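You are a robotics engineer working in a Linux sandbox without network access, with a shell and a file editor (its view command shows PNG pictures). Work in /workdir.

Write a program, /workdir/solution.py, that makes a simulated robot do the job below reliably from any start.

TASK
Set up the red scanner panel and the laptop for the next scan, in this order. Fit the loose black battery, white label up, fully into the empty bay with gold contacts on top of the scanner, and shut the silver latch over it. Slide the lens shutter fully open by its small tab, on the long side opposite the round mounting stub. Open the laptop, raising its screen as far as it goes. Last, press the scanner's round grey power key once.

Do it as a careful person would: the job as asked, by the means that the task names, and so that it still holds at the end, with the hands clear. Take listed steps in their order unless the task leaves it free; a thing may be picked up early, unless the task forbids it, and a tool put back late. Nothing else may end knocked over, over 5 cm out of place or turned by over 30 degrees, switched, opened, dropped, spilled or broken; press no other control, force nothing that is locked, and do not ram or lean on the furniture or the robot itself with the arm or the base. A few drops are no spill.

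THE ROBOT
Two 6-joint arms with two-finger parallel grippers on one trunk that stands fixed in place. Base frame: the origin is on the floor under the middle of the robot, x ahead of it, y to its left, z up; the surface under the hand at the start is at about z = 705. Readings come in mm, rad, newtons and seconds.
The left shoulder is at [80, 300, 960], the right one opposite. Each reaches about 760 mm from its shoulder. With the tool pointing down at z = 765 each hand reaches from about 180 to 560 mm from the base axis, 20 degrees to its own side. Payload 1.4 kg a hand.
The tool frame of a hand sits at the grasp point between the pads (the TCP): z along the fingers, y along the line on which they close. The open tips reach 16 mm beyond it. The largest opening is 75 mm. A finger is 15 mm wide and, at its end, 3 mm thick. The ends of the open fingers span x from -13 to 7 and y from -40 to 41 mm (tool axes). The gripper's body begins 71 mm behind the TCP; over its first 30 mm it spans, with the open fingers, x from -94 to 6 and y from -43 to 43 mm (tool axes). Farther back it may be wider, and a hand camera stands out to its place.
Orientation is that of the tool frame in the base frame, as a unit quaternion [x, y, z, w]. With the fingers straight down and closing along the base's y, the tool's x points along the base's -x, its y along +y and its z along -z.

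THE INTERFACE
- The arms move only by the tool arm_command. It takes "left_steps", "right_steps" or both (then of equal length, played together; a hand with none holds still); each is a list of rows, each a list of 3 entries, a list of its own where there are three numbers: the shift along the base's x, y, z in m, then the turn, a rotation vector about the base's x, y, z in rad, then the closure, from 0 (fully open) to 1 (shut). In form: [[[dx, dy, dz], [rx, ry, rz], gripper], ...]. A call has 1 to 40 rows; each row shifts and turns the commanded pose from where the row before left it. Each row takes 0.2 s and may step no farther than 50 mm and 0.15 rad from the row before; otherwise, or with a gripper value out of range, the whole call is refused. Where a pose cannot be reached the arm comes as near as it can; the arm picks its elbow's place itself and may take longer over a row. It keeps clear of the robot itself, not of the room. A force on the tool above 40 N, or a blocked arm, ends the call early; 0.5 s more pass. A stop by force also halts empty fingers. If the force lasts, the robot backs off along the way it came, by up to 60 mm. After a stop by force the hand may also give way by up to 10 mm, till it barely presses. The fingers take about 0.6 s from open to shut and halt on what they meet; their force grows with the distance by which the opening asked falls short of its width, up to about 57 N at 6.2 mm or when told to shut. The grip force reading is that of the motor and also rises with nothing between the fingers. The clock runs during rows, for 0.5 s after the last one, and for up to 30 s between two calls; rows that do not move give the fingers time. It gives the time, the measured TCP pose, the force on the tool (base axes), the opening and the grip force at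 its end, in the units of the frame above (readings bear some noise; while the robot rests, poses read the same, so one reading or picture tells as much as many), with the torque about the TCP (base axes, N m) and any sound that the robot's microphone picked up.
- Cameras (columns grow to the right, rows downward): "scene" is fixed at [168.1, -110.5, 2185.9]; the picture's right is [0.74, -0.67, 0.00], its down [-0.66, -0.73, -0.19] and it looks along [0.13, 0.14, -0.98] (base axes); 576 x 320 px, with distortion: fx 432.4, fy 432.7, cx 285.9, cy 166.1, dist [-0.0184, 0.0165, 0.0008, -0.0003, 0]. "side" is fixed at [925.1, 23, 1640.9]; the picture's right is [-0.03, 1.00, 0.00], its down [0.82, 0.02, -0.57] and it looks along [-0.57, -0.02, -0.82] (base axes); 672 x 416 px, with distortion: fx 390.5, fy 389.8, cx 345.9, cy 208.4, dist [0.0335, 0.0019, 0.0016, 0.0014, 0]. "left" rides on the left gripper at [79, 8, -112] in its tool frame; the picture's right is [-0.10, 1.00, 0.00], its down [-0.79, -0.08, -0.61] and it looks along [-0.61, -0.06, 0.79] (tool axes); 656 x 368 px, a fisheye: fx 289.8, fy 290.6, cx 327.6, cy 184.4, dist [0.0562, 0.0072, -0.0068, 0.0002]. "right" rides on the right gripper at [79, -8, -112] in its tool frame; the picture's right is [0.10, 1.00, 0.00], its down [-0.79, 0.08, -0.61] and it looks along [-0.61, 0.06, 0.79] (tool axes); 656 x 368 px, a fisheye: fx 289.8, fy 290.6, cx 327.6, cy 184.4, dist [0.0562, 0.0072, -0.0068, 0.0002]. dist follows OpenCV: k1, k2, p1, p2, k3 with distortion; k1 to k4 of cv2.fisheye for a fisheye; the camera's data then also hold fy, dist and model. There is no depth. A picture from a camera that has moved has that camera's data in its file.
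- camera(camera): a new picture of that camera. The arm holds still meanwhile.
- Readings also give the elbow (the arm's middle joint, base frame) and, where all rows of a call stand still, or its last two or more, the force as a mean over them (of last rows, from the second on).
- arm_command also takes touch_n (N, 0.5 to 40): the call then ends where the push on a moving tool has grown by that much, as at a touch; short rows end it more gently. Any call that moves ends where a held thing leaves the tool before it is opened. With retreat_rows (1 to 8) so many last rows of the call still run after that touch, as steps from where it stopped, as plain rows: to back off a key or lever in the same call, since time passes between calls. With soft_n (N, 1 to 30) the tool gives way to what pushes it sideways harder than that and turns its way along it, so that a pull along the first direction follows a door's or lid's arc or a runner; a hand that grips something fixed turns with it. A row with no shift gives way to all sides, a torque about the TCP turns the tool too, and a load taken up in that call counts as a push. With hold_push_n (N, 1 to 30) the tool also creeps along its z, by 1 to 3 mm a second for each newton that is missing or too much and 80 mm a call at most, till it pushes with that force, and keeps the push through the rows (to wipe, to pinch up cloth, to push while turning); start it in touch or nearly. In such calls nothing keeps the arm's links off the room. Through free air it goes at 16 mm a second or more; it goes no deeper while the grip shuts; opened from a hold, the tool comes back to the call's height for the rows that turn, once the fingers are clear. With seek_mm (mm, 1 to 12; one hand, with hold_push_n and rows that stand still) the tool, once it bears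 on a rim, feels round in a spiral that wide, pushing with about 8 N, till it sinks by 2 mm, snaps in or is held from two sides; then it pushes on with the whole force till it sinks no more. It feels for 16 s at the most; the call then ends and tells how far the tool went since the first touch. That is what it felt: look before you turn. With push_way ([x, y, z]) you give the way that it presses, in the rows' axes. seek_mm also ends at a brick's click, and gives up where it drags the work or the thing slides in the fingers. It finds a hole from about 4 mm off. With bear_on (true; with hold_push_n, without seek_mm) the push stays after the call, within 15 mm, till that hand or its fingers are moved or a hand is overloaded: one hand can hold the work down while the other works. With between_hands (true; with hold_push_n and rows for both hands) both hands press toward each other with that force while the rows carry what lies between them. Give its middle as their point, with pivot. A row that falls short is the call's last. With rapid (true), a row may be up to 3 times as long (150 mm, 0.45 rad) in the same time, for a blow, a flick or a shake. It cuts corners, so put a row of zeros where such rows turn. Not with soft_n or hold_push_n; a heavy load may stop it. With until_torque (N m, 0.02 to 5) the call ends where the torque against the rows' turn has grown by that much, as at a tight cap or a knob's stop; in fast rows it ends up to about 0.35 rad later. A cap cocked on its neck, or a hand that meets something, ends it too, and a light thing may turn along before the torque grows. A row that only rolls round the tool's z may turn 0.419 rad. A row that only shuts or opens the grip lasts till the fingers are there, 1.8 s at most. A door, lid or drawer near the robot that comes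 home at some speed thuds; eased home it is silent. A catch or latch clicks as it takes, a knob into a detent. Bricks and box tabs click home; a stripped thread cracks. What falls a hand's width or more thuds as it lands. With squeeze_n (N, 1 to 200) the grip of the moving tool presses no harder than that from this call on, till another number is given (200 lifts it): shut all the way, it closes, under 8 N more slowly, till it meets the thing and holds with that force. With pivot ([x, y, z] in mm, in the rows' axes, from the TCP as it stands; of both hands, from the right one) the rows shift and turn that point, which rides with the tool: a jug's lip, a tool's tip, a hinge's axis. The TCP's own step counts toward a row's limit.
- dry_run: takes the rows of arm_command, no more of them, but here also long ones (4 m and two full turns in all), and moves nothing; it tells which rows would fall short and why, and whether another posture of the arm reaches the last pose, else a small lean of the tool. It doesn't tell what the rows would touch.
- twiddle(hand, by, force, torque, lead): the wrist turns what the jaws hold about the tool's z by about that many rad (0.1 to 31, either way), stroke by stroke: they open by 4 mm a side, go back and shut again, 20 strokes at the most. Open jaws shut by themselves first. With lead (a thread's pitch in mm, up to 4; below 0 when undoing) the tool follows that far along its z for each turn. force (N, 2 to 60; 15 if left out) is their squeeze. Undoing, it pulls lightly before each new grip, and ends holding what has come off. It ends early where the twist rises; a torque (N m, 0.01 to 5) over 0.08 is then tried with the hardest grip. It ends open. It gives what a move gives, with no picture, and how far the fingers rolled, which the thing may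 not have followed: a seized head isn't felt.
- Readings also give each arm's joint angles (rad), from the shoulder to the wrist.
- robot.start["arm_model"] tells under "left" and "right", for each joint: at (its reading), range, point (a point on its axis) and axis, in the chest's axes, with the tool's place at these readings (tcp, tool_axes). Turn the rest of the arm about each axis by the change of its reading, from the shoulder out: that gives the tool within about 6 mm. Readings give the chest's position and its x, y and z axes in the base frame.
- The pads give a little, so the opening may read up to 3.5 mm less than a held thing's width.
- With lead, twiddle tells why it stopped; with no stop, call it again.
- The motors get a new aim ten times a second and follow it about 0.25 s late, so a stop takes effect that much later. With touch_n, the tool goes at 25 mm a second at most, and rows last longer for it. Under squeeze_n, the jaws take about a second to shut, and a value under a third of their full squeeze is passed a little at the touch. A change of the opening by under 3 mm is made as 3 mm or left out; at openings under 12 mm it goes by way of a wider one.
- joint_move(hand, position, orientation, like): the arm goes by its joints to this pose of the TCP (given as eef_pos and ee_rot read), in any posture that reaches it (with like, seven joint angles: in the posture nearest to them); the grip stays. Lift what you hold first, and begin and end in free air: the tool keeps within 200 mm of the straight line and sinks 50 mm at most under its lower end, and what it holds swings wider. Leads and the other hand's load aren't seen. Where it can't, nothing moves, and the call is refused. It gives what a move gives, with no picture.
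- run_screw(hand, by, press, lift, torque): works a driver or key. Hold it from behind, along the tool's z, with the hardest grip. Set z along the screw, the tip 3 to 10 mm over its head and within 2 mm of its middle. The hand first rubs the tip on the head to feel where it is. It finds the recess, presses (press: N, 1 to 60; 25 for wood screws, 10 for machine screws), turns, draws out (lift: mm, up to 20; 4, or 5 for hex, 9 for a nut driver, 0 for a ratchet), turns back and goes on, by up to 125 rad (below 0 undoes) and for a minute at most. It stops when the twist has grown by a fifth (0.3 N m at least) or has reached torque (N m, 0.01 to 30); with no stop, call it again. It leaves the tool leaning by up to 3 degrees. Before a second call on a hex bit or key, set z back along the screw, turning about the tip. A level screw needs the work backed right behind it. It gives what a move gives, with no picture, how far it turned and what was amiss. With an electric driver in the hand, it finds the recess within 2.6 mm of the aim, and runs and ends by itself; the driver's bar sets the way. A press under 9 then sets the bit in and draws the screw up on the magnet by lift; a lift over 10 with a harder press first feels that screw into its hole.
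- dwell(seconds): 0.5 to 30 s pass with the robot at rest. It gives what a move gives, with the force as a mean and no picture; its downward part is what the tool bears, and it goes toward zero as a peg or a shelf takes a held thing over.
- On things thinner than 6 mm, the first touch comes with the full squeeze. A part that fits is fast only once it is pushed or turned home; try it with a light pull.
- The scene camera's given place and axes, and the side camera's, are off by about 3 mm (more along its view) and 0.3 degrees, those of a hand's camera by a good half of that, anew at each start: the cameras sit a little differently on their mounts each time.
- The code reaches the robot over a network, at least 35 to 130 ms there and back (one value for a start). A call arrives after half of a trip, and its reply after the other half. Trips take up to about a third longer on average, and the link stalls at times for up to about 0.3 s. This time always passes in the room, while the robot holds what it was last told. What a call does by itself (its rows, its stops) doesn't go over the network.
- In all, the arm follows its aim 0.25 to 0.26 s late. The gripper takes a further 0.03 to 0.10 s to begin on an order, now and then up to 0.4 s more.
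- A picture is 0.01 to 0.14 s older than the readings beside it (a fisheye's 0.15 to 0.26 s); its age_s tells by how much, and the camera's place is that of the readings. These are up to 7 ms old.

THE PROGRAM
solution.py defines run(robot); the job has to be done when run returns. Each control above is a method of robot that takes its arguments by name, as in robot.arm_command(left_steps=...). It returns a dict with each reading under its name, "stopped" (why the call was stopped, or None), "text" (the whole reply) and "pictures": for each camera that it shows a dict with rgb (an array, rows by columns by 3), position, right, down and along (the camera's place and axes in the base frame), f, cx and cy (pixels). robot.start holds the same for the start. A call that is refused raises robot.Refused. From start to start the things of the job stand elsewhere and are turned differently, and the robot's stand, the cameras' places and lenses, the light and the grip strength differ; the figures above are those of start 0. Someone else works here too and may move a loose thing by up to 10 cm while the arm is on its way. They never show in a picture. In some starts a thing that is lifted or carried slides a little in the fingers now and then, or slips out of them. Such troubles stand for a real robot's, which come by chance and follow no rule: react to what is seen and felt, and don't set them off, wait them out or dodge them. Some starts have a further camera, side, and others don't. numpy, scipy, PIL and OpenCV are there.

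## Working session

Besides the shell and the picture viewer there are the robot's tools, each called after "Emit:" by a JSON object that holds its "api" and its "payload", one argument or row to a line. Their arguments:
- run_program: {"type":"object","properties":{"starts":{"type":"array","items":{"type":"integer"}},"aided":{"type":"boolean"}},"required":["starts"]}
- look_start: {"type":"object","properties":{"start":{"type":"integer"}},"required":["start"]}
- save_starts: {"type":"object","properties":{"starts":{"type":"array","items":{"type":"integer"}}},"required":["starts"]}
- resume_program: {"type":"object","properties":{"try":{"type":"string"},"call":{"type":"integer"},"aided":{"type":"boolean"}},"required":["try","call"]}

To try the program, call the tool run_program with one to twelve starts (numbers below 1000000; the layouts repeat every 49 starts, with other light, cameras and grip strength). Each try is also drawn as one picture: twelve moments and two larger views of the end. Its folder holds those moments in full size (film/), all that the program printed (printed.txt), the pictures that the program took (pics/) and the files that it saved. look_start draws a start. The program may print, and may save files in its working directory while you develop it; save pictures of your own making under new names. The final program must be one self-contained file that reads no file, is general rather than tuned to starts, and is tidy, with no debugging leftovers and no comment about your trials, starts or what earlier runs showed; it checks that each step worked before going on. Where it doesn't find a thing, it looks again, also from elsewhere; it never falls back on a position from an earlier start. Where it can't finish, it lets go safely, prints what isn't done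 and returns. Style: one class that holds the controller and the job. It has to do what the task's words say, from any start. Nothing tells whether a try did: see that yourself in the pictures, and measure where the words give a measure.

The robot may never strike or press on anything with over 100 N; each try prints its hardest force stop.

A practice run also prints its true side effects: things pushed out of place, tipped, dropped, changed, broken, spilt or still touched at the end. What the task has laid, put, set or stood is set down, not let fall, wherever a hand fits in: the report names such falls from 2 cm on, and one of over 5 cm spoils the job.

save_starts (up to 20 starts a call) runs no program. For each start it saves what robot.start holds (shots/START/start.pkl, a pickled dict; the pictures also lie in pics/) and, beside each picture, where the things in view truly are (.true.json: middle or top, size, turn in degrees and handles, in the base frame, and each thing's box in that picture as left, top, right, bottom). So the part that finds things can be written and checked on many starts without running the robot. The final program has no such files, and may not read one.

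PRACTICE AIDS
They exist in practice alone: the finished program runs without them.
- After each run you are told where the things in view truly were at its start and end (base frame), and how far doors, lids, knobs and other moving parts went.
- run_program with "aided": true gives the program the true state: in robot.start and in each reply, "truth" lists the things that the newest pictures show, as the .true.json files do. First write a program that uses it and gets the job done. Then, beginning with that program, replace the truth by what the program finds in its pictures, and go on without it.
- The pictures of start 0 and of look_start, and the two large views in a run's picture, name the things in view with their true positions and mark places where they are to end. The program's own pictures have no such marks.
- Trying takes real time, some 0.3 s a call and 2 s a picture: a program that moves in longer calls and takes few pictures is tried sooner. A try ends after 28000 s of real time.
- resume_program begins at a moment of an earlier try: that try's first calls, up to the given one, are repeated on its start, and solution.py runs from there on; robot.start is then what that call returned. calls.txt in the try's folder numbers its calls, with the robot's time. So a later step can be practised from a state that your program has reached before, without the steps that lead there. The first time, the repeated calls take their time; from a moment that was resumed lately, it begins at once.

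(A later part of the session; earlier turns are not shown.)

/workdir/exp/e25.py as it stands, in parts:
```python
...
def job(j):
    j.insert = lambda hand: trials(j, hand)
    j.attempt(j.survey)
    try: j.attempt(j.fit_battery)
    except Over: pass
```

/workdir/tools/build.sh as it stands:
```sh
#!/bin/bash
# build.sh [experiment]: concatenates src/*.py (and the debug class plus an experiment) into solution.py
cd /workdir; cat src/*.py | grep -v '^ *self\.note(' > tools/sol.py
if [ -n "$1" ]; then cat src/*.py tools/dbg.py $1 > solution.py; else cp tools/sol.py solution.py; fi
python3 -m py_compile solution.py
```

```bash
cd /workdir && cat src/10_geometry.py src/40_motion.py
```

```text
"""Sets up the scanner panel and the laptop: battery, latch, shutter, lid, power key.

Lengths are in mm, angles in rad, poses are 4 x 4 frames in the robot's base frame. One
Kalman filter holds the places of the things and the errors of the arms and cameras; each
picture corrects it by a fit of the things' edges. Moves are chosen from many candidates
by reach and clearance, and each step is checked in a picture before the next begins.
"""
import re
from contextlib import contextmanager

import cv2
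import numpy as np
from scipy.interpolate import interp1d
from scipy.sparse.csgraph import dijkstra
from scipy.spatial.transform import Rotation

DEG = np.pi / 180
TABLE = 705.0
SIDE = {'left': 1, 'right': -1}
OTHER = {'left': 'right', 'right': 'left'}


# ------------------------------------------------------------------------------ frames

def shift(x=0.0, y=0.0, z=0.0):
    """Frames moved by x, y and z, which may be arrays."""
    frames = np.zeros(np.broadcast(x, y, z).shape + (4, 4)) + np.eye(4)
    frames[..., 0, 3], frames[..., 1, 3], frames[..., 2, 3] = x, y, z
    return frames


def at(points):
    """Frames moved to the points."""
    return shift(*np.moveaxis(np.asarray(points, float), -1, 0))


def turn(axis, angle):
    """Frames turned about the axis 'x', 'y' or 'z'."""
    a, b = {'x': (1, 2), 'y': (2, 0), 'z': (0, 1)}[axis]
    frames = np.zeros(np.shape(angle) + (4, 4)) + np.eye(4)
    frames[..., a, a] = frames[..., b, b] = np.cos(angle)
    frames[..., b, a] = np.sin(angle)
    frames[..., a, b] = -np.sin(angle)
    return frames


def twist(six):
    """Frames from a shift and three angles."""
    six = np.asarray(six, float)
    return at(six[..., :3]) @ turn('z', six[..., 5]) @ turn('y', six[..., 4]) @ turn('x', six[..., 3])


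def inverse(frames):
    return np.linalg.inv(frames)


def carry(frames, points):
    """Points of a frame, seen from outside it."""
    points = np.asarray(points, float)
    if points.ndim == 1:
        return frames[..., :3, :3] @ points + frames[..., :3, 3]
    return points @ np.swapaxes(frames[..., :3, :3], -1, -2) + frames[..., None, :3, 3]


def rotation_between(start, end):
    """The rotation vector, in base axes, that turns one frame into another."""
    return Rotation.from_matrix(end[:3, :3] @ start[:3, :3].T).as_rotvec()


def heading(frame):
    return np.arctan2(frame[..., 1, 0], frame[..., 0, 0])


def wrap(angle):
    return (angle + np.pi) % (2 * np.pi) - np.pi


def norm(vectors):
    return np.linalg.norm(vectors, axis=-1)


def unit(vectors):
    return vectors / (norm(vectors)[..., None] + 1e-12)


def box_distance(points, low, high):
    beyond = np.maximum(np.maximum(low - points, points - high), 0)
    return np.sqrt(np.einsum('...i,...i', beyond, beyond))


def box_rim(low, high):
    """Points round the upper rim of a box."""
    share = np.linspace(0, 1, int(max(np.subtract(high, low)) / 25) + 3)
    x, y = np.concatenate([grid(share, (0, 1)), grid((0, 1), share)], 1)
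    return low + np.column_stack([x, y, np.full(len(x), 0.95)]) * np.subtract(high, low)


def grid(*axes):
    """All combinations of the axes' values, one flat array for each axis."""
    return [a.ravel() for a in np.meshgrid(*axes, indexing='ij')]


# --------------------------------------------------------------------------------- arm

LOWER = np.array([-2.583, -1.536, 0.035, -1.536, 0.035, -2.059])
UPPER = np.array([3.019, 2.059, 3.054, 1.536, 3.107, 2.059])
UPPER_ARM, FOREARM, WRIST, ELBOW_BEND = 264.0, 252.2, 73.8, 0.2403
PARK = np.array([-0.75, -0.55, 2.0, 0.92, np.pi / 2, 0.0])
SLACK = np.array([0.2, 0.7, 0.28, 0.3, 0.3, 0.27]) * DEG    # how far friction holds a joint behind its aim
STIFFNESS = np.array([80, 80, 80, 10, 10, 10]) * 1000.0       # N mm per rad
MOST_GIVE = 110.0    # how far the aim may run ahead of a tool that pushes
JOINT_LEVER = np.array([450, 450, 350, 200, 200, 100])
TOOL = shift(44.0, 0.0, 166.3)
DOWN = turn('y', np.pi)
TIP = shift(0.0, 0.0, 16.0)
OPEN = 75.0
CAMERA = shift(79, 0, -112) @ turn('y', -0.657) @ turn('z', np.pi / 2)
# A finger's outline: height along the tool, its back edge and its thickness.
FINGER = np.array([[16, -5, 3], [6, -13, 3.5], [-12, -28, 6.5], [-31, -47, 13.5],
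                   [-46, -67, 21], [-55, -93, 23], [-72, -93, 24]])


def arm_frames(hand, q):
    """The frames of shoulder, elbow, wrist, hand and tool at the joint angles q."""
    s, q = SIDE[hand], np.moveaxis(np.asarray(q, float), -1, 0)
    shoulder = shift(60, 300 * s, 960) @ turn('z', -s * q[0]) @ shift(20) @ turn('y', q[1])
    elbow = shoulder @ shift(z=UPPER_ARM) @ turn('y', q[2] - ELBOW_BEND)
    wrist = elbow @ shift(z=FOREARM) @ turn('y', q[3] + ELBOW_BEND)
    palm = wrist @ shift(z=WRIST) @ turn('x', -s * (q[4] - np.pi / 2)) @ turn('z', -s * q[5])
    return shoulder, elbow, wrist, palm, palm @ TOOL


def forward(hand, q):
    return arm_frames(hand, q)[-1]


def backward(hand, poses):
    """The joint angles for tool poses; NaN where the arm is too short."""
    s = SIDE[hand]
    palm = shift(-60, -300 * s, -960) @ poses @ inverse(TOOL)
    swing = np.arctan2(palm[..., 1, 3], palm[..., 0, 3])
    palm = turn('z', -swing) @ palm
    pitch = np.arctan2(palm[..., 0, 2], palm[..., 2, 2]) % (2 * np.pi)
    yaw = np.arcsin(np.clip(-palm[..., 1, 2], -1, 1))
    rest = turn('x', -yaw) @ turn('y', -pitch) @ palm
    roll = np.arctan2(rest[..., 1, 0], rest[..., 0, 0])
    out = palm[..., 0, 3] - 20 - WRIST * np.sin(pitch)
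    up = palm[..., 2, 3] - WRIST * np.cos(pitch)
    cosine = (out ** 2 + up ** 2 - UPPER_ARM ** 2 - FOREARM ** 2) / (2 * UPPER_ARM * FOREARM)
    bend = np.arccos(np.where(np.abs(cosine) < 1.05, np.clip(cosine, -1, 1), np.nan))
    lift = np.arctan2(out, up) - np.arctan2(FOREARM * np.sin(bend), UPPER_ARM + FOREARM * np.cos(bend))
    return np.stack([-s * swing, lift, bend + ELBOW_BEND, pitch - lift - bend - ELBOW_BEND,
                     np.pi / 2 - s * yaw, -s * roll], -1)


def tip_slopes(hand, q):
    """How far the fingertips move for each joint's turn, in mm per rad."""
    tips = carry(forward(hand, q[..., None, :] + 1e-4 * np.eye(7, 6)), TIP[:3, 3])
    return (tips[..., :6, :] - tips[..., 6:, :]) / 1e-4


def softness(hand, q, ways):
    """How far the fingertips give under a force in the ways, in mm per N."""
    return (tip_slopes(hand, q) @ ways[..., None])[..., 0] ** 2 @ (1 / STIFFNESS)


def spaced(hand, corners, pace):
    """Joint angles along the corners, so far apart that the tool steps by pace mm at most."""
    corners = np.vstack([corners[0], np.clip(corners[1:], LOWER + 0.01, UPPER - 0.01)])
    corners[:, 2] = np.maximum(corners[:, 2], ELBOW_BEND + 0.06)
    fine = np.vstack([np.linspace(a, b, 12, endpoint=False) for a, b in zip(corners, corners[1:])] + [corners[-1]])
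    poses = forward(hand, fine)
    angles = Rotation.from_matrix(poses[1:, :3, :3] @ poses[:-1, :3, :3].transpose(0, 2, 1)).magnitude()
    effort = np.maximum(norm(np.diff(poses[:, :3, 3], axis=0)) / pace, angles / min(0.12, pace / 150))
    effort = np.concatenate([[0], np.cumsum(effort + 1e-9)])
    return interp1d(effort, fine, axis=0)(np.linspace(0, effort[-1], int(np.ceil(effort[-1])) + 1))


def finger_balls(width):
    """Balls (x, y, z, radius) in the tool frame that fill both fingers, those of the tips first."""
    balls = []
    for z in (14.5, 9, 2, -6, -14, -24, -36, -50, -62):
        back, thick = (np.interp(-z, -FINGER[:, 0], FINGER[:, k]) for k in (1, 2))
        r = thick / 2
        for x in np.linspace(6.5 - r, back + r, 3 if z > 0 else 5):
            balls += [[x, side * (width / 2 + r), z, r] for side in (1, -1)]
    return np.array(balls)


TIP_BALLS = finger_balls(0)[:18]
# The gripper's body, its motor and, last, the camera on its stalk.
HAND_BALLS = np.array([[x, y, -86, 15] for x in (-79, -56, -32, -9) for y in (-28, 0, 28)]
                      + [[-44, 0, -122, 36], [-44, 0, -166, 38], [20, 0, -132, 12], [50, 0, -128, 12],
                         [86, 0, -120, 22]], float)


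# Balls (x, y, z, radius) in the upper arm, the cranked forearm and the wrist, whose motor stands out.
LINK_BALLS = [np.array(balls, float) for balls in (
    [[0, 0, 90, 38], [0, 0, 150, 38], [0, 0, 210, 42], [0, 0, 264, 50]],
    [[-60, 0, 20, 38], [-44, 0, 80, 36], [-30, 0, 135, 36], [-15, 0, 195, 36], [0, 0, 252, 40]],
    [[0, 0, 37, 34], [-52, 0, 68, 37], [-78, 0, 68, 38]])]
LINK_RADII = np.vstack(LINK_BALLS)[:, 3]


def link_centres(frames):
    return np.concatenate([carry(frame, balls[:, :3]) for frame, balls in zip(frames, LINK_BALLS)], -2)


def leaning(leans, spin_step=15):
    """Tool orientations that lean from straight down by the given degrees."""
    rows = [(lean, way, spin) for lean in leans for way in range(0, 360, 20 if lean else 360)
            for spin in range(0, 360, spin_step)]
    lean, way, spin = np.array(rows).T * DEG
    return turn('z', way) @ turn('y', -lean) @ turn('z', spin) @ DOWN


def angle_between(a, b):
    return np.arccos(np.clip((unit(a) * unit(b)).sum(-1), -1, 1))


def tip_lead(turns, ways):
    """How far the shut fingers reach beyond the middle of their tips, by orientation and way."""
    return (carry(turns, TIP_BALLS[:, :3] - TIP[:3, 3]) @ np.transpose(ways) + TIP_BALLS[:, 3:]).max(-2)


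def touching(points, ways, turns):
    """Poses of the shut hand, by orientation and point, whose tips bear on each point in its way."""
    return at(points - tip_lead(turns, ways)[..., None] * ways) @ turns[:, None] @ inverse(TIP)


def pinching(frame, pitches, depth):
    """Tool poses that close along the frame's y from above, with the tips depth below its origin."""
    flip, pitch = grid((0, np.pi), np.array(pitches) * DEG)
    height = 16 * np.cos(pitch) + np.where(pitch > 0, 6.5, -5) * np.sin(pitch) - depth
    return frame @ shift(z=height) @ turn('z', flip) @ turn('y', -pitch) @ DOWN


# ------------------------------------------------------------------------------ things

# Each part is a box (part, frame that it rides on, low corner, high corner).
PARTS = [
    ('table', 'room', (-2000, -2000, 0), (2000, 2000, TABLE)),
    ('trunk', 'room', (-78, -430, 800), (163, 430, 862)),
    ('trunk', 'room', (-70, -30, 862), (-10, 30, 1400)),
    ('trunk', 'room', (20, 260, 862), (110, 340, 990)),
    ('trunk', 'room', (20, -340, 862), (110, -260, 990)),
    ('scanner', 'scanner', (-22, -160, 0), (123, 160, 71)),
    ('strip', 'scanner', (-68, -157, 0), (-22, 157, 69)),
    ('rim', 'scanner', (-68, 58, 60), (-22, 150, 75.5)),
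    ('stub', 'scanner', (-121, -28, 7), (-68, 28, 63)),
    ('rail', 'scanner', (123, -155, 54), (126.5, 155, 60)),
    ('post', 'scanner', (-49, 48, 69), (-40, 57, 106)),
    ('bar', 'latch', (-6, -5.5, 99.5), (54, 5.5, 103.5)),
    ('fin', 'latch', (24, -3, 103), (54, 3, 117)),
    ('tab', 'shutter', (123, 7, 22), (140, 15, 52)),
    ('battery', 'battery', (-19, -42, 0), (19, 42, 30)),
    ('base', 'laptop', (-204, -284, 0), (204, 6, 35)),
    ('plug', 'laptop', (-275, -220, 0), (-204, -185, 35)),
    ('lid', 'lid', (-204, -270, -3.5), (204, -7, 8.5)),
]
BAY = shift(-44.6, 104.3, 69.0)
LATCH_PIVOT = shift(-44.6, 52.6)
POWER_KEY = np.array([-39.6, -122.0, 71.0])
DISPLAY = np.column_stack(grid(np.linspace(-54, -32, 6), np.linspace(-42, 32, 12), [71]))
LABEL = np.column_stack(grid(np.linspace(-11.5, 11.5, 24), np.linspace(-32, 32, 65), [30]))
FEET = np.column_stack(grid((-45, 100), (-140, 140), [0]))
LATCH_SHUT = 90 * DEG
SHUTTER_TRAVEL = 34.0
HINGE = shift(z=40.0)
RED_TOP = 71.0
LID_STOP = 130 * DEG
LOOKOUTS = np.array([[x, y, TABLE + 30] for x in (300, 540) for y in (0, 280, -280)])
RIDERS = {'scanner': ('scanner', 'latch', 'shutter'), 'laptop': ('laptop', 'lid'), 'battery': ('battery',)}
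MIDDLE = {'scanner': shift(0, 0), 'laptop': shift(-30, -138)}
# The middle of a thing's friction on the table, how widely that friction is spread, and its force.
FOOTING = {'scanner': (shift(25, 0), 122, 15), 'laptop': (shift(0, -130), 180, 21)}


def battery_grasps():
    """Tool poses in the battery's frame, with the fingertips clear of the bay's rim, and how awkward each is."""
    poses = np.concatenate([pinching(shift(0, along, 30) @ turn('z', np.pi / 2), range(-30, 41, 10), 18)
                            for along in (-20, -10, 0, 10, 20)])
    pitch = np.arcsin(-poses[:, 2, 0])
    return poses, 8 * np.abs(pitch + 10 * DEG) + 25 * np.maximum(pitch - 25 * DEG, 0) + 0.25 * np.abs(poses[:, 1, 3])


GRASPS, GRASP_COST = battery_grasps()
ROLLS = {'back': [np.pi], 'flank': [np.pi / 2, -np.pi / 2]}    # what brings the label up, by the face that is up
TABLE_STOPS = (0, 0.15, 0.3, 0.45)    # shares of the way to the laptop at which a tipped battery may be set down
GAPE = 52.0    # the opening round the battery


def is_up(battery):
    """Whether a pose of the battery is on top of the scanner rather than on the table."""
    return battery[..., 2, 3] > TABLE + 55


def hover_height(battery):
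    """How far above its grasp the fingers are clear of the battery and of a scanner beside it."""
    return 50 if is_up(battery) else 75


def rolled(places, angle):
    """The battery's poses after a turn about its long axis."""
    return places @ shift(z=15) @ turn('y', angle) @ shift(z=-15)


def dipped(side, inward, height, tilted):
    """The battery's pose over the bay, by the lower corner on one side that goes in first."""
    corner = np.array([19 * side, -31, 0])
    tilt = turn('x', 4 * DEG * tilted) @ turn('y', 7 * DEG * side * tilted)
    return BAY @ at(corner + [-side * inward, inward, height]) @ tilt @ at(-corner)


def lid_moment(angle):
    """What it takes to raise the lid against its friction and its weight, in N mm."""
    return np.maximum(1400 + 1250 * np.cos(angle), 900)


def lid_ways(angles):
    """The ways to push the lid: square to it, but flatter while it is low, as the arms are soft upward."""
    return turn('x', -np.maximum(angles, 0.7 * angles + 27 * DEG))[:, :3, 2]


def slid(name, point, direction, steps):
    """A thing's poses, seen from the first, as the point is slid 10 mm at a time, and the force that this takes."""
    centre, radius, friction = FOOTING[name]
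    way = turn('z', direction)[:3, 0]
    lever = np.cross(point - centre[:3, 3], way)[2] / radius
    advance = 10 / (1 + lever ** 2)
    half = turn('z', advance * lever / radius / 2)
    step = centre @ half @ at(advance * way) @ half @ inverse(centre)
    return np.array([np.linalg.matrix_power(step, k) for k in range(steps + 1)]), friction / np.hypot(1, lever)


def overhang(start, ends):
    """How much farther out to the side, where the table may end, the scanner's two outer feet come.

    It stands on three feet, so the outermost one counts less.
    """
    first, last = (np.sort(np.abs(carry(frames, FEET)[..., 1]), -1)[..., 2:] for frames in (start, ends))
    return np.maximum(last - np.maximum(first, first[1] - 45), 0) @ [1, 0.5]


def displacement(name, start, ends):
    """How far a thing is out of place, as a share of 50 mm or of 30 degrees."""
< truncated lines 347-360 >
...1], HAND_BALLS + [0, 0, 0, 5]]), link_centres(arm)
        centres = np.concatenate([carry(arm[-1], balls[:, :3]), links[..., 2:, :]], -2)
        radii = np.concatenate([balls[:, 3], LINK_RADII[2:] + 8])
        gap = (norm(centres[..., len(balls) - 1, None, :] - links[..., :9, :]) - LINK_RADII[:9]).min(-1) - 12
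        for part, name, low, high in PARTS:
            if name in frames:
                first = tips if part in touch else 0
                distance = box_distance(carry(inverse(frames[name]), centres[..., first:, :]), low, high)
                spare = 8 * (name in RIDERS['laptop'] and not {'lid', 'base'} & set(touch))
                gap = np.minimum(gap, (distance - radii[first:]).min(-1) - spare)
        other = arm_frames(OTHER[hand], PARK if moved is not None else self.joints(OTHER[hand]))
        for centre, radius in [*zip(link_centres(other), LINK_RADII)][1::2] + [(carry(other[-1], [-10, 0, -75]), 105)]:
            gap = np.minimum(gap, norm(centres[..., len(fingers):, :] - centre).min(-1) - 45 - radius)
        return np.minimum(gap, self.trunk_gap(hand, q))

    def trunk_gap(self, hand, q):
        """The gap between the gripper and the trunk as the robot sees it, which refuses to close that gap."""
        centres = carry(forward(hand, q - self.state[SLOT[hand]]), HAND_BALLS[:, :3])
        return (box_distance(centres, *PARTS[1][2:]) - HAND_BALLS[:, 3]).min(-1) - 4

    def room_around(self, name, places):
        """The least gap between a thing, at each of the places, and all other things."""
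        frames, riders = self.frames(), self.riders(name)
        rims = [carry(inverse(frames[name]) @ frames[frame], box_rim(low, high))
                for _, frame, low, high in PARTS if frame in riders]
        points = carry(places, np.vstack(rims))
        return np.min([box_distance(carry(inverse(frames[frame]), points), low, high).min(-1)
                       for part, frame, low, high in PARTS
                       if frame in frames and frame not in riders and part != 'table'], 0)

    def joint_room(self, hand, q):
        """How far the joints are from their ends and the elbow from full stretch."""
        read = q - self.state[SLOT[hand]]
        room = np.minimum(np.minimum(read, q) - LOWER, UPPER - np.maximum(read, q))
        room[..., 2] = np.minimum(room[..., 2], 0.6 * (read[..., 2] - ELBOW_BEND - 0.2))
        return np.nan_to_num(room.min(-1), nan=-1)

    def rate(self, hand, paths, width, touch=(), moved=None, margin=0.0, loads=None):
        """A score for each path of tool poses, the other arm parked; -inf if it fails.

        It counts the joints' room, the clearance and how far the arm gives under the loads on its way.
        """
        q = backward(hand, paths)
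        room, score = self.joint_room(hand, q).min(-1), np.full(len(paths), -np.inf)
        rows, give = np.flatnonzero(room > 0.05), np.zeros(len(paths))
        if loads is not None:
            loads = np.broadcast_to(loads, q.shape[:2] + (3,))[rows]
            give[rows] = (softness(hand, q[rows], unit(loads)) * norm(loads)).max(-1)
            rows = rows[give[rows] < MOST_GIVE - 30]
        for part in np.array_split(rows, len(rows) // 300 + 1) if len(rows) else ():
            gap = self.clearance(hand, q[part], width, touch, moved or {}).min(-1) - margin
            score[part] = np.where(gap > 0, 30 * np.minimum(room[part], 0.3) + np.minimum(gap, 12), -np.inf)
        return score - give / 6 - np.maximum(give - 60, 0) / 3

    def best_path(self, paths, cost, width, hands=SIDE, **limits):
        """The hand and the index of the best of the paths, or (None, None)."""
        scores = {hand: self.rate(hand, paths, width, **limits) - cost for hand in hands}
        hand = max(scores, key=lambda h: scores[h].max() + 2 * self.is_out(h))
        return (hand, int(scores[hand].argmax())) if np.isfinite(scores[hand].max()) else (None, None)

    def is_out(self, hand):
        return np.abs(self.read_joints(hand) - PARK).max() > 0.2

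    def waypoints(self, hand, ends):
        """Joint angles by way of which the arm may go from one end to the other, the ends first."""
        poses, blend = forward(hand, ends), self.random.uniform(0, 1, (260, 1))
        nodes = [[PARK]] + [backward(hand, shift(z=up) @ poses @ shift(z=-back))
                            for up, back in zip(*grid((0, 35, 80, 150), (0, 50, 120))) if up or back]
        between = ends[0] * blend + ends[1] * (1 - blend)
        nodes.append(between[:60] + self.random.normal(-0.1, 0.4, (60, 6)))
        if self.holder == hand:
            places = forward(hand, between[60:]) @ self.held()
            places = shift(*places[:, :2, 3].T, TABLE + 120) @ turn('z', heading(places))
            places = places @ twist(self.random.normal(0, [35, 35, 30, 0.08, 0.08, 0.2], (200, 6)))
            nodes.append(backward(hand, self.holding_at(places)))
        nodes = np.vstack(nodes)
        nodes = nodes[self.joint_room(hand, nodes) > 0.03]
        return np.vstack([ends, nodes[self.clearance(hand, nodes, self.width(hand)) > 10]])

    def route(self, hand, goal, room):
        """Joint angles that lead to the goal with so much room round the arm; the battery is kept low and level."""
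        ends, width = np.array([self.joints(hand), goal]), self.width(hand)
        poses, gaps, nodes = forward(hand, ends), self.clearance(hand, ends, width), self.waypoints(hand, ends)
        length = norm((nodes[:, None] - nodes) * JOINT_LEVER) + 10
        if self.holder == hand:
            places = forward(hand, (nodes[:, None] + nodes) / 2) @ self.held()
            risk = (angle_between(places[..., :3, 2], UP) / 0.15) ** 2 + np.maximum(places[..., 2, 3] - TABLE - 120, 0) / 50
            length *= 1 + (risk.diagonal()[:, None] + 4 * risk + risk.diagonal()) / 6
        proven = set()
        while True:
            before = dijkstra(length, indices=1, return_predecessors=True)[1]
            if before[0] < 0:
                return None
            chain = [0]
            while chain[-1] != 1:
                chain.append(before[chain[-1]])
            for a, b in set(zip(chain, chain[1:])) - proven:
                q = np.linspace(nodes[a], nodes[b], int(length[a, b] / 12) + 3)
                away = norm(forward(hand, q)[:, None, :3, 3] - poses[:, :3, 3])
                wanted = np.minimum(gaps - 2.5 + 0.2 * np.maximum(away - 25, 0), room).min(1)
                if (self.clearance(hand, q, width) < wanted).any():
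                    length[a, b] = length[b, a] = 0
                    break
                proven.add((a, b))
            else:
                return nodes[chain[1:]]

    # ------------------------------------------------------------------------- moving

    def play(self, hand, path, pace=40.0, still=1, **options):
        """Commands the arm through the joint angles, pace mm a row; False if it was stopped or fell short."""
        q = spaced(hand, np.vstack([self.aim[hand], path]), pace)
        q = np.vstack([q] + [q[-1]] * still)
        poses = forward(hand, q)
        rows = [[((b - a)[:3, 3] / 1000).tolist(), rotation_between(a, b).tolist(), self.closure[hand]]
                for a, b in zip(poses, poses[1:])]
        for first in range(0, len(rows), 40):
            self.take_readings(self.robot.arm_command(**{hand + '_steps': rows[first:first + 40]}, **options))
            short = re.search(r'out of reach.*?row (\d+).*?short by ([\d.]+) mm', self.readings['text'])
            aims = q[first + 1:first + 41]
            if short:
                row = first + int(short[1])
                left = min(float(short[2]) / (norm((poses[row] - poses[row - 1])[:3, 3]) + 1e-6), 1)
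                aims = [*q[first + 1:row], q[row] + left * (q[row - 1] - q[row])]
            for aim in aims:
                self.trail[hand] = np.clip(self.trail[hand] + aim - self.aim[hand], -SLACK, SLACK)
                self.aim[hand] = aim
            if self.readings['stopped']:
                self.aim[hand], self.trail[hand] = self.read_joints(hand), np.zeros(6)
            if self.holder == hand and self.width(hand) < 20:
                self.place('battery', self.frame('battery'), [30] * 3 + [0.5] * 3)
                raise RuntimeError('the battery slipped out of the fingers')
            if short or self.readings['stopped']:
                return False
        return True

    def grip(self, hand, width, **options):
        """Opens or shuts the fingers to the width."""
        self.closure[hand] = float(np.clip(1 - width / OPEN, 0, 1))
        self.play(hand, [self.aim[hand]], still=3, **options)

    def wanted_joints(self, hand, poses):
        """The joint readings at which the tool is truly at the poses."""
        q = backward(hand, poses) - self.arm_error(hand)
        if np.isnan(q).any():
            raise RuntimeError('a pose is out of reach')
        return q

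    def aims(self, hand, poses, start=None, ahead=0.0):
        """The aims that take the tool along straight lines through the poses.

        The aim moves on by as much as the tool has to from where it is (or from start), and by the joint
        angles ahead, so sag and pressure are kept; a joint that turns back is first led through its slack.
        """
        corners, path = [self.tool(hand) if start is None else start, *poses], []
        for a, b in zip(corners, corners[1:]):
            for share in np.linspace(0, 1, int(norm((b - a)[:3, 3]) / 15) + 2)[1:]:
                path.append(a + (b - a) * share)
                path[-1][:3, :3] = Rotation.from_rotvec(share * rotation_between(a, b)).as_matrix() @ a[:3, :3]
        aims, trail = [self.aim[hand]], self.trail[hand]
        for step in np.diff(self.wanted_joints(hand, np.array([corners[0], *path])), axis=0) + ahead / len(path):
            slack = np.clip(trail + 3 * step, -SLACK, SLACK) - trail
            aims, trail = aims + [aims[-1] + slack, aims[-1] + slack + step], trail + slack
        return aims[1:]

    def move(self, hand, *poses, pace=20.0, **options):
        return self.play(hand, self.aims(hand, poses), pace, **options)

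    def give(self, hand, force):
        """By how much the joints give under a force at the fingertips."""
        return tip_slopes(hand, self.joints(hand)) @ force / STIFFNESS

    def push(self, hand, poses, ways, limit, load=0.0, beyond=0, level=False):
        """Takes the tool along the poses, and beyond, against a load in the given ways of limit newtons at most.

        The aim runs ahead by what the joints give under the load. That is raised till the thing moves, and
        the steps grow while it does. With level, the tips are also held to the height of their path.
        """
        lengths = np.concatenate([[0], np.cumsum(norm(np.diff((poses @ TIP)[:, :3, 3], axis=0)))])
        course = interp1d(lengths, np.hstack([backward(hand, poses), ways]), axis=0, fill_value='extrapolate')
        fine = course(np.arange(lengths[-1] + beyond))
        poses, ways, last = forward(hand, fine[:, :6]), fine[:, 6:], len(fine) - 1
        self.move(hand, poses[0], pace=8)
        start, ahead, reached, step, weight, stops, stuck = self.tool(hand), np.zeros(6), 0, 3, 0.0, 0, True
        soft = softness(hand, self.joints(hand), ways[0])
        for _ in range(60):
            goal, give = min(reached + step, last), self.give(hand, load * ways[reached] - weight * UP)
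            pace = max(8, 2.5 * soft) if stuck else 8 if load < 11 else 3
            moved = self.play(hand, self.aims(hand, [poses[goal]], start, give - ahead), pace)
            start, ahead, before = poses[goal], give, reached
            errors = ((self.tool(hand) - poses) @ TIP)[:, :3, 3]
            reached, blocked = norm(errors).argmin(), 'blocked' in str(self.readings['stopped'])
            soft, soft_up = softness(hand, self.joints(hand), np.array([ways[reached], UP]))
            most, stuck, stops = min(limit, MOST_GIVE / soft), reached - before < 2, stops + (not moved)
            self.note('push %d/%d of %d %.1f N soft %.1f w %.1f' % (reached, goal, last, load, soft, weight), False, hand, poses[reached])
            if reached >= last - 1 or (moved or blocked) and stuck and load > most - 0.5 or stops > 4:
                return
            if moved:
                load = np.clip(load + min((goal - reached) / soft + 1.5 * stuck, 5, 25 / soft), 0, most)
                step = np.clip(min(2 * (reached - before), last - 10 - reached), 3, 14)
                weight = np.clip(weight + 0.6 * level * errors[reached, 2] / soft_up, -5, 5)
            else:
                self.relax(hand)
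                start, ahead, step, stuck = self.tool(hand), np.zeros(6), 3, True
                load = min(load + 2, most) if blocked else 0.8 * load

    def relax(self, hand):
        """Takes the pressure off: the aim goes to where the arm is."""
        self.play(hand, [self.read_joints(hand)], 15, still=0)
        self.trail[hand] = np.zeros(6)

    def miss(self, hand, pose):
        """How far the tool's tip and its turn, taken at 60 mm, are from the pose."""
        tool = self.tool(hand)
        return max(norm(((tool - pose) @ TIP)[:3, 3]), 60 * norm(rotation_between(tool, pose)))

    def settle(self, hand, pose, within=1.0, tries=4, pace=15.0):
        """Moves the tool through free air to the pose, and again while it misses that."""
        for _ in range(tries):
            missed = self.miss(hand, pose)
            if missed > within:
                self.move(hand, pose, pace=pace)
                strained = np.abs(self.aim[hand] - self.read_joints(hand)).max() > 2 * DEG
                if strained and missed > 12 and self.miss(hand, pose) > max(12, 0.5 * missed):
                    raise RuntimeError(f'the {hand} hand has met something')

    def travel(self, hand, goal, width=None):
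        """Takes the hand through free air to a pose or to joint angles; the other hand makes room first."""
        if np.ndim(goal) == 2:
            self.park(OTHER[hand])
            goal = backward(hand, goal)
        if width is not None and width < self.width(hand) - 3:
            self.grip(hand, width)
        loaded = self.holder == hand
        for room in (26 if loaded else 18, 18, 18, 12):
            if self.trunk_gap(hand, self.joints(hand)) < 0:
                self.move(hand, shift(x=10) @ self.tool(hand))
            route = self.route(hand, goal, room)
            if route is not None and self.play(hand, route - self.arm_error(hand), 28 if loaded else 40):
                if not loaded:
                    self.aim[hand] = self.read_joints(hand) + self.trail[hand]
                if width is not None and width > self.width(hand) + 3:
                    self.grip(hand, width)
                return
        raise RuntimeError(f'the {hand} arm finds no free way')

    def park(self, hand):
        if self.is_out(hand):
            self.travel(hand, PARK + self.arm_error(hand))
```

```bash
cd /workdir && sed -i 's/    j.insert = lambda hand: trials(j, hand)/    Dbg.insert = trials/' exp/e25.py && tools/build.sh exp/e25.py && echo ok
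```

```text
ok
```

Emit:
{"api": "run_program", "payload": {
  "starts": [407],
  "aided": true
}}

```text
start 407: the program ran to its end; ended at 222 s after 186 calls; force stops 0; side effects: battery is still touched; picture: runs/059_start407/film.png
truly, at the start (base frame, mm): red scanner panel middle [286.0, -70.0, 755.0], turned -21.0 degrees; battery latch middle [294.0, -16.0, 811.0], turned to 90.0 degrees (shut 0.0, open 90.0); lens shutter middle [399.0, -127.0, 742.0], slid to 0.0 (shut 0.0, open 34.0); laptop lid middle [737.0, 140.0, 815.0], turned to 30.0 degrees (shut 0.0, open 110.0); scanner power key middle [206.0, -170.0, 775.0], slid to -0.0 (shut 0.0, open 2.0); battery pack middle [300.0, 200.0, 720.0], turned -90.0 degrees; scanner scan key middle [220.0, -132.0, 775.0], slid to -0.0 (shut 0.0, open 2.0); laptop space key middle [698.0, 196.0, 738.0], slid to -0.0 (shut 0.0, open 2.0); laptop middle [714.0, 168.0, 725.0], turned -87.0 degrees; laptop escape key middle [788.0, 316.0, 738.0], slid to -0.0 (shut 0.0, open 2.0); laptop cord middle [616.0, 431.0, 540.0]; laptop enter key middle [742.0, 60.0, 738.0], slid to -0.0 (shut 0.0, open 2.0)
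truly, at the end (base frame, mm): red scanner panel middle [285.0, -68.0, 755.0], turned -21.0 degrees; battery latch middle [292.0, -15.0, 811.0], turned to 90.0 degrees (shut 0.0, open 90.0); lens shutter middle [398.0, -125.0, 742.0], slid to 0.0 (shut 0.0, open 34.0); laptop lid middle [737.0, 140.0, 815.0], turned to 30.0 degrees (shut 0.0, open 110.0); scanner power key middle [205.0, -169.0, 775.0], slid to -0.0 (shut 0.0, open 2.0); battery pack middle [280.0, 46.0, 801.0], turned -20.0 degrees; scanner scan key middle [220.0, -131.0, 775.0], slid to -0.0 (shut 0.0, open 2.0)
truly, parts that move: battery latch turns from 0 (shut) to 90 (open) degrees: 90 at the start, 89.9 to 90 on the way, 90 at the end; lens shutter slides from 0 (shut) to 34 (open) mm: 0 at the start, 0 to 0 on the way, 0 at the end; laptop lid turns from 0 (shut) to 110 (open) degrees: 30 at the start, 30 to 30 on the way, 30 at the end; scanner power key slides from 0 (shut) to 2 (open) mm: -0 at the start, -0 to -0 on the way, -0 at the end; scanner scan key slides from 0 (shut) to 2 (open) mm: -0 at the start, -0 to -0 on the way, -0 at the end; laptop space key slides from 0 (shut) to 2 (open) mm: -0 at the start, -0 to -0 on the way, -0 at the end; laptop escape key slides from 0 (shut) to 2 (open) mm: -0 at the start, -0 to -0 on the way, -0 at the end; laptop enter key slides from 0 (shut) to 2 (open) mm: -0 at the start, -0 to -0 on the way, -0 at the end
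```

```bash
cd /workdir && grep -E '^(T |SUM|side|Trace|  File|[A-Za-z]*Error)' runs/059_start407/printed.txt
```

```text
side -1 [15.  17.1] eye [-51.  77. 266.] soft [7.8 3.6 2.6]
T force [0. 0. 0.] -- [4.5 -3.7 9.7 -4.3 -7.2] [-2.5 -1.1 8.5 -5.1 -7.3] [3.1 -6.3 6.2 -2.5 -0.2] [5.2 -4.9 8.8 -2.2 -0.3]
T pos [0. 0. 0.] OK [4.6 -4.5 9.3 -4.5 -7.2] [4.6 -4.5 9.3 -4.5 -7.2] [-2.4 -2.1 0.1 -1.5 0.2] [-0.4 0.7 1.5 -1.0 -0.2]
T old [0. 0. 0.] -- [3.8 1.2 8.6 3.4 -7.1] [3.8 1.2 8.6 3.4 -7.1] [4.8 -4.3 7.1 -2.1 -0.8] [7.3 -3.1 9.3 -2.0 -1.4]
T force [-1.3  0.9  0.4] OK [1.6 -3.6 9.1 -4.0 -6.9] [-5.3 2.2 6.5 -4.7 -6.8] [-1.3 -1.7 1.2 -1.5 0.4] [-1.7 -0.0 1.3 -1.0 0.5]
T pos [-1.3  0.9  0.4] OK [1.9 -2.8 9.1 -4.2 -7.1] [1.9 -2.8 9.1 -4.2 -7.1] [-1.2 -1.2 1.3 -1.4 0.2] [-2.3 -0.7 0.9 -0.7 0.3]
T old [-1.3  0.9  0.4] -- [1.1 4.6 8.1 3.7 -6.6] [1.1 4.6 8.1 3.7 -6.6] [3.8 -5.1 8.2 -2.8 -0.7] [6.2 -3.4 9.8 -2.6 -1.2]
T force [-0.5  0.6  0.4] OK [2.8 -2.8 9.5 -4.4 -7.1] [-5.0 2.3 6.8 -4.7 -6.6] [-1.1 -1.5 1.1 -1.7 0.4] [-1.9 0.3 0.4 -1.1 0.6]
T pos [-0.5  0.6  0.4] OK [2.3 -2.8 9.0 -4.6 -6.9] [2.3 -2.8 9.0 -4.6 -6.9] [-1.4 -0.8 0.7 -1.4 0.4] [-1.8 -0.5 1.6 -1.2 0.7]
T old [-0.5  0.6  0.4] -- [3.7 2.7 7.9 3.4 -7.3] [3.7 2.7 7.9 3.4 -7.3] [4.0 -3.9 8.0 -2.7 -0.5] [6.3 -3.0 9.9 -2.5 -1.0]
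T force [0.3 0.  0.5] OK [3.1 -3.0 9.2 -4.1 -7.0] [-5.6 2.2 6.3 -4.3 -6.2] [-1.2 -2.0 1.2 -1.5 0.9] [-2.3 -0.4 0.8 -1.2 0.9]
T pos [0.3 0.  0.5] -- [5.7 -4.4 11.7 -4.8 -7.3] [5.7 -4.4 11.7 -4.8 -7.3] [5.1 -6.5 9.4 -3.1 -1.6] [7.1 -4.1 10.7 -3.0 -2.1]
T force [-0.7 -0.2 -0.5] OK [2.7 -4.5 8.5 -4.5 -6.9] [-4.9 1.8 5.7 -4.2 -6.8] [-2.2 -1.3 -0.3 -1.3 0.5] [-2.3 -0.5 1.4 -1.4 0.6]
T pos [-0.7 -0.2 -0.5] OK [3.3 -4.6 9.0 -4.5 -6.9] [3.3 -4.6 9.0 -4.5 -6.9] [-1.4 -0.5 -0.2 -1.5 0.7] [-1.4 0.4 1.3 -1.6 0.7]
SUM force X....
SUM pos ...X.
SUM old XXX
```

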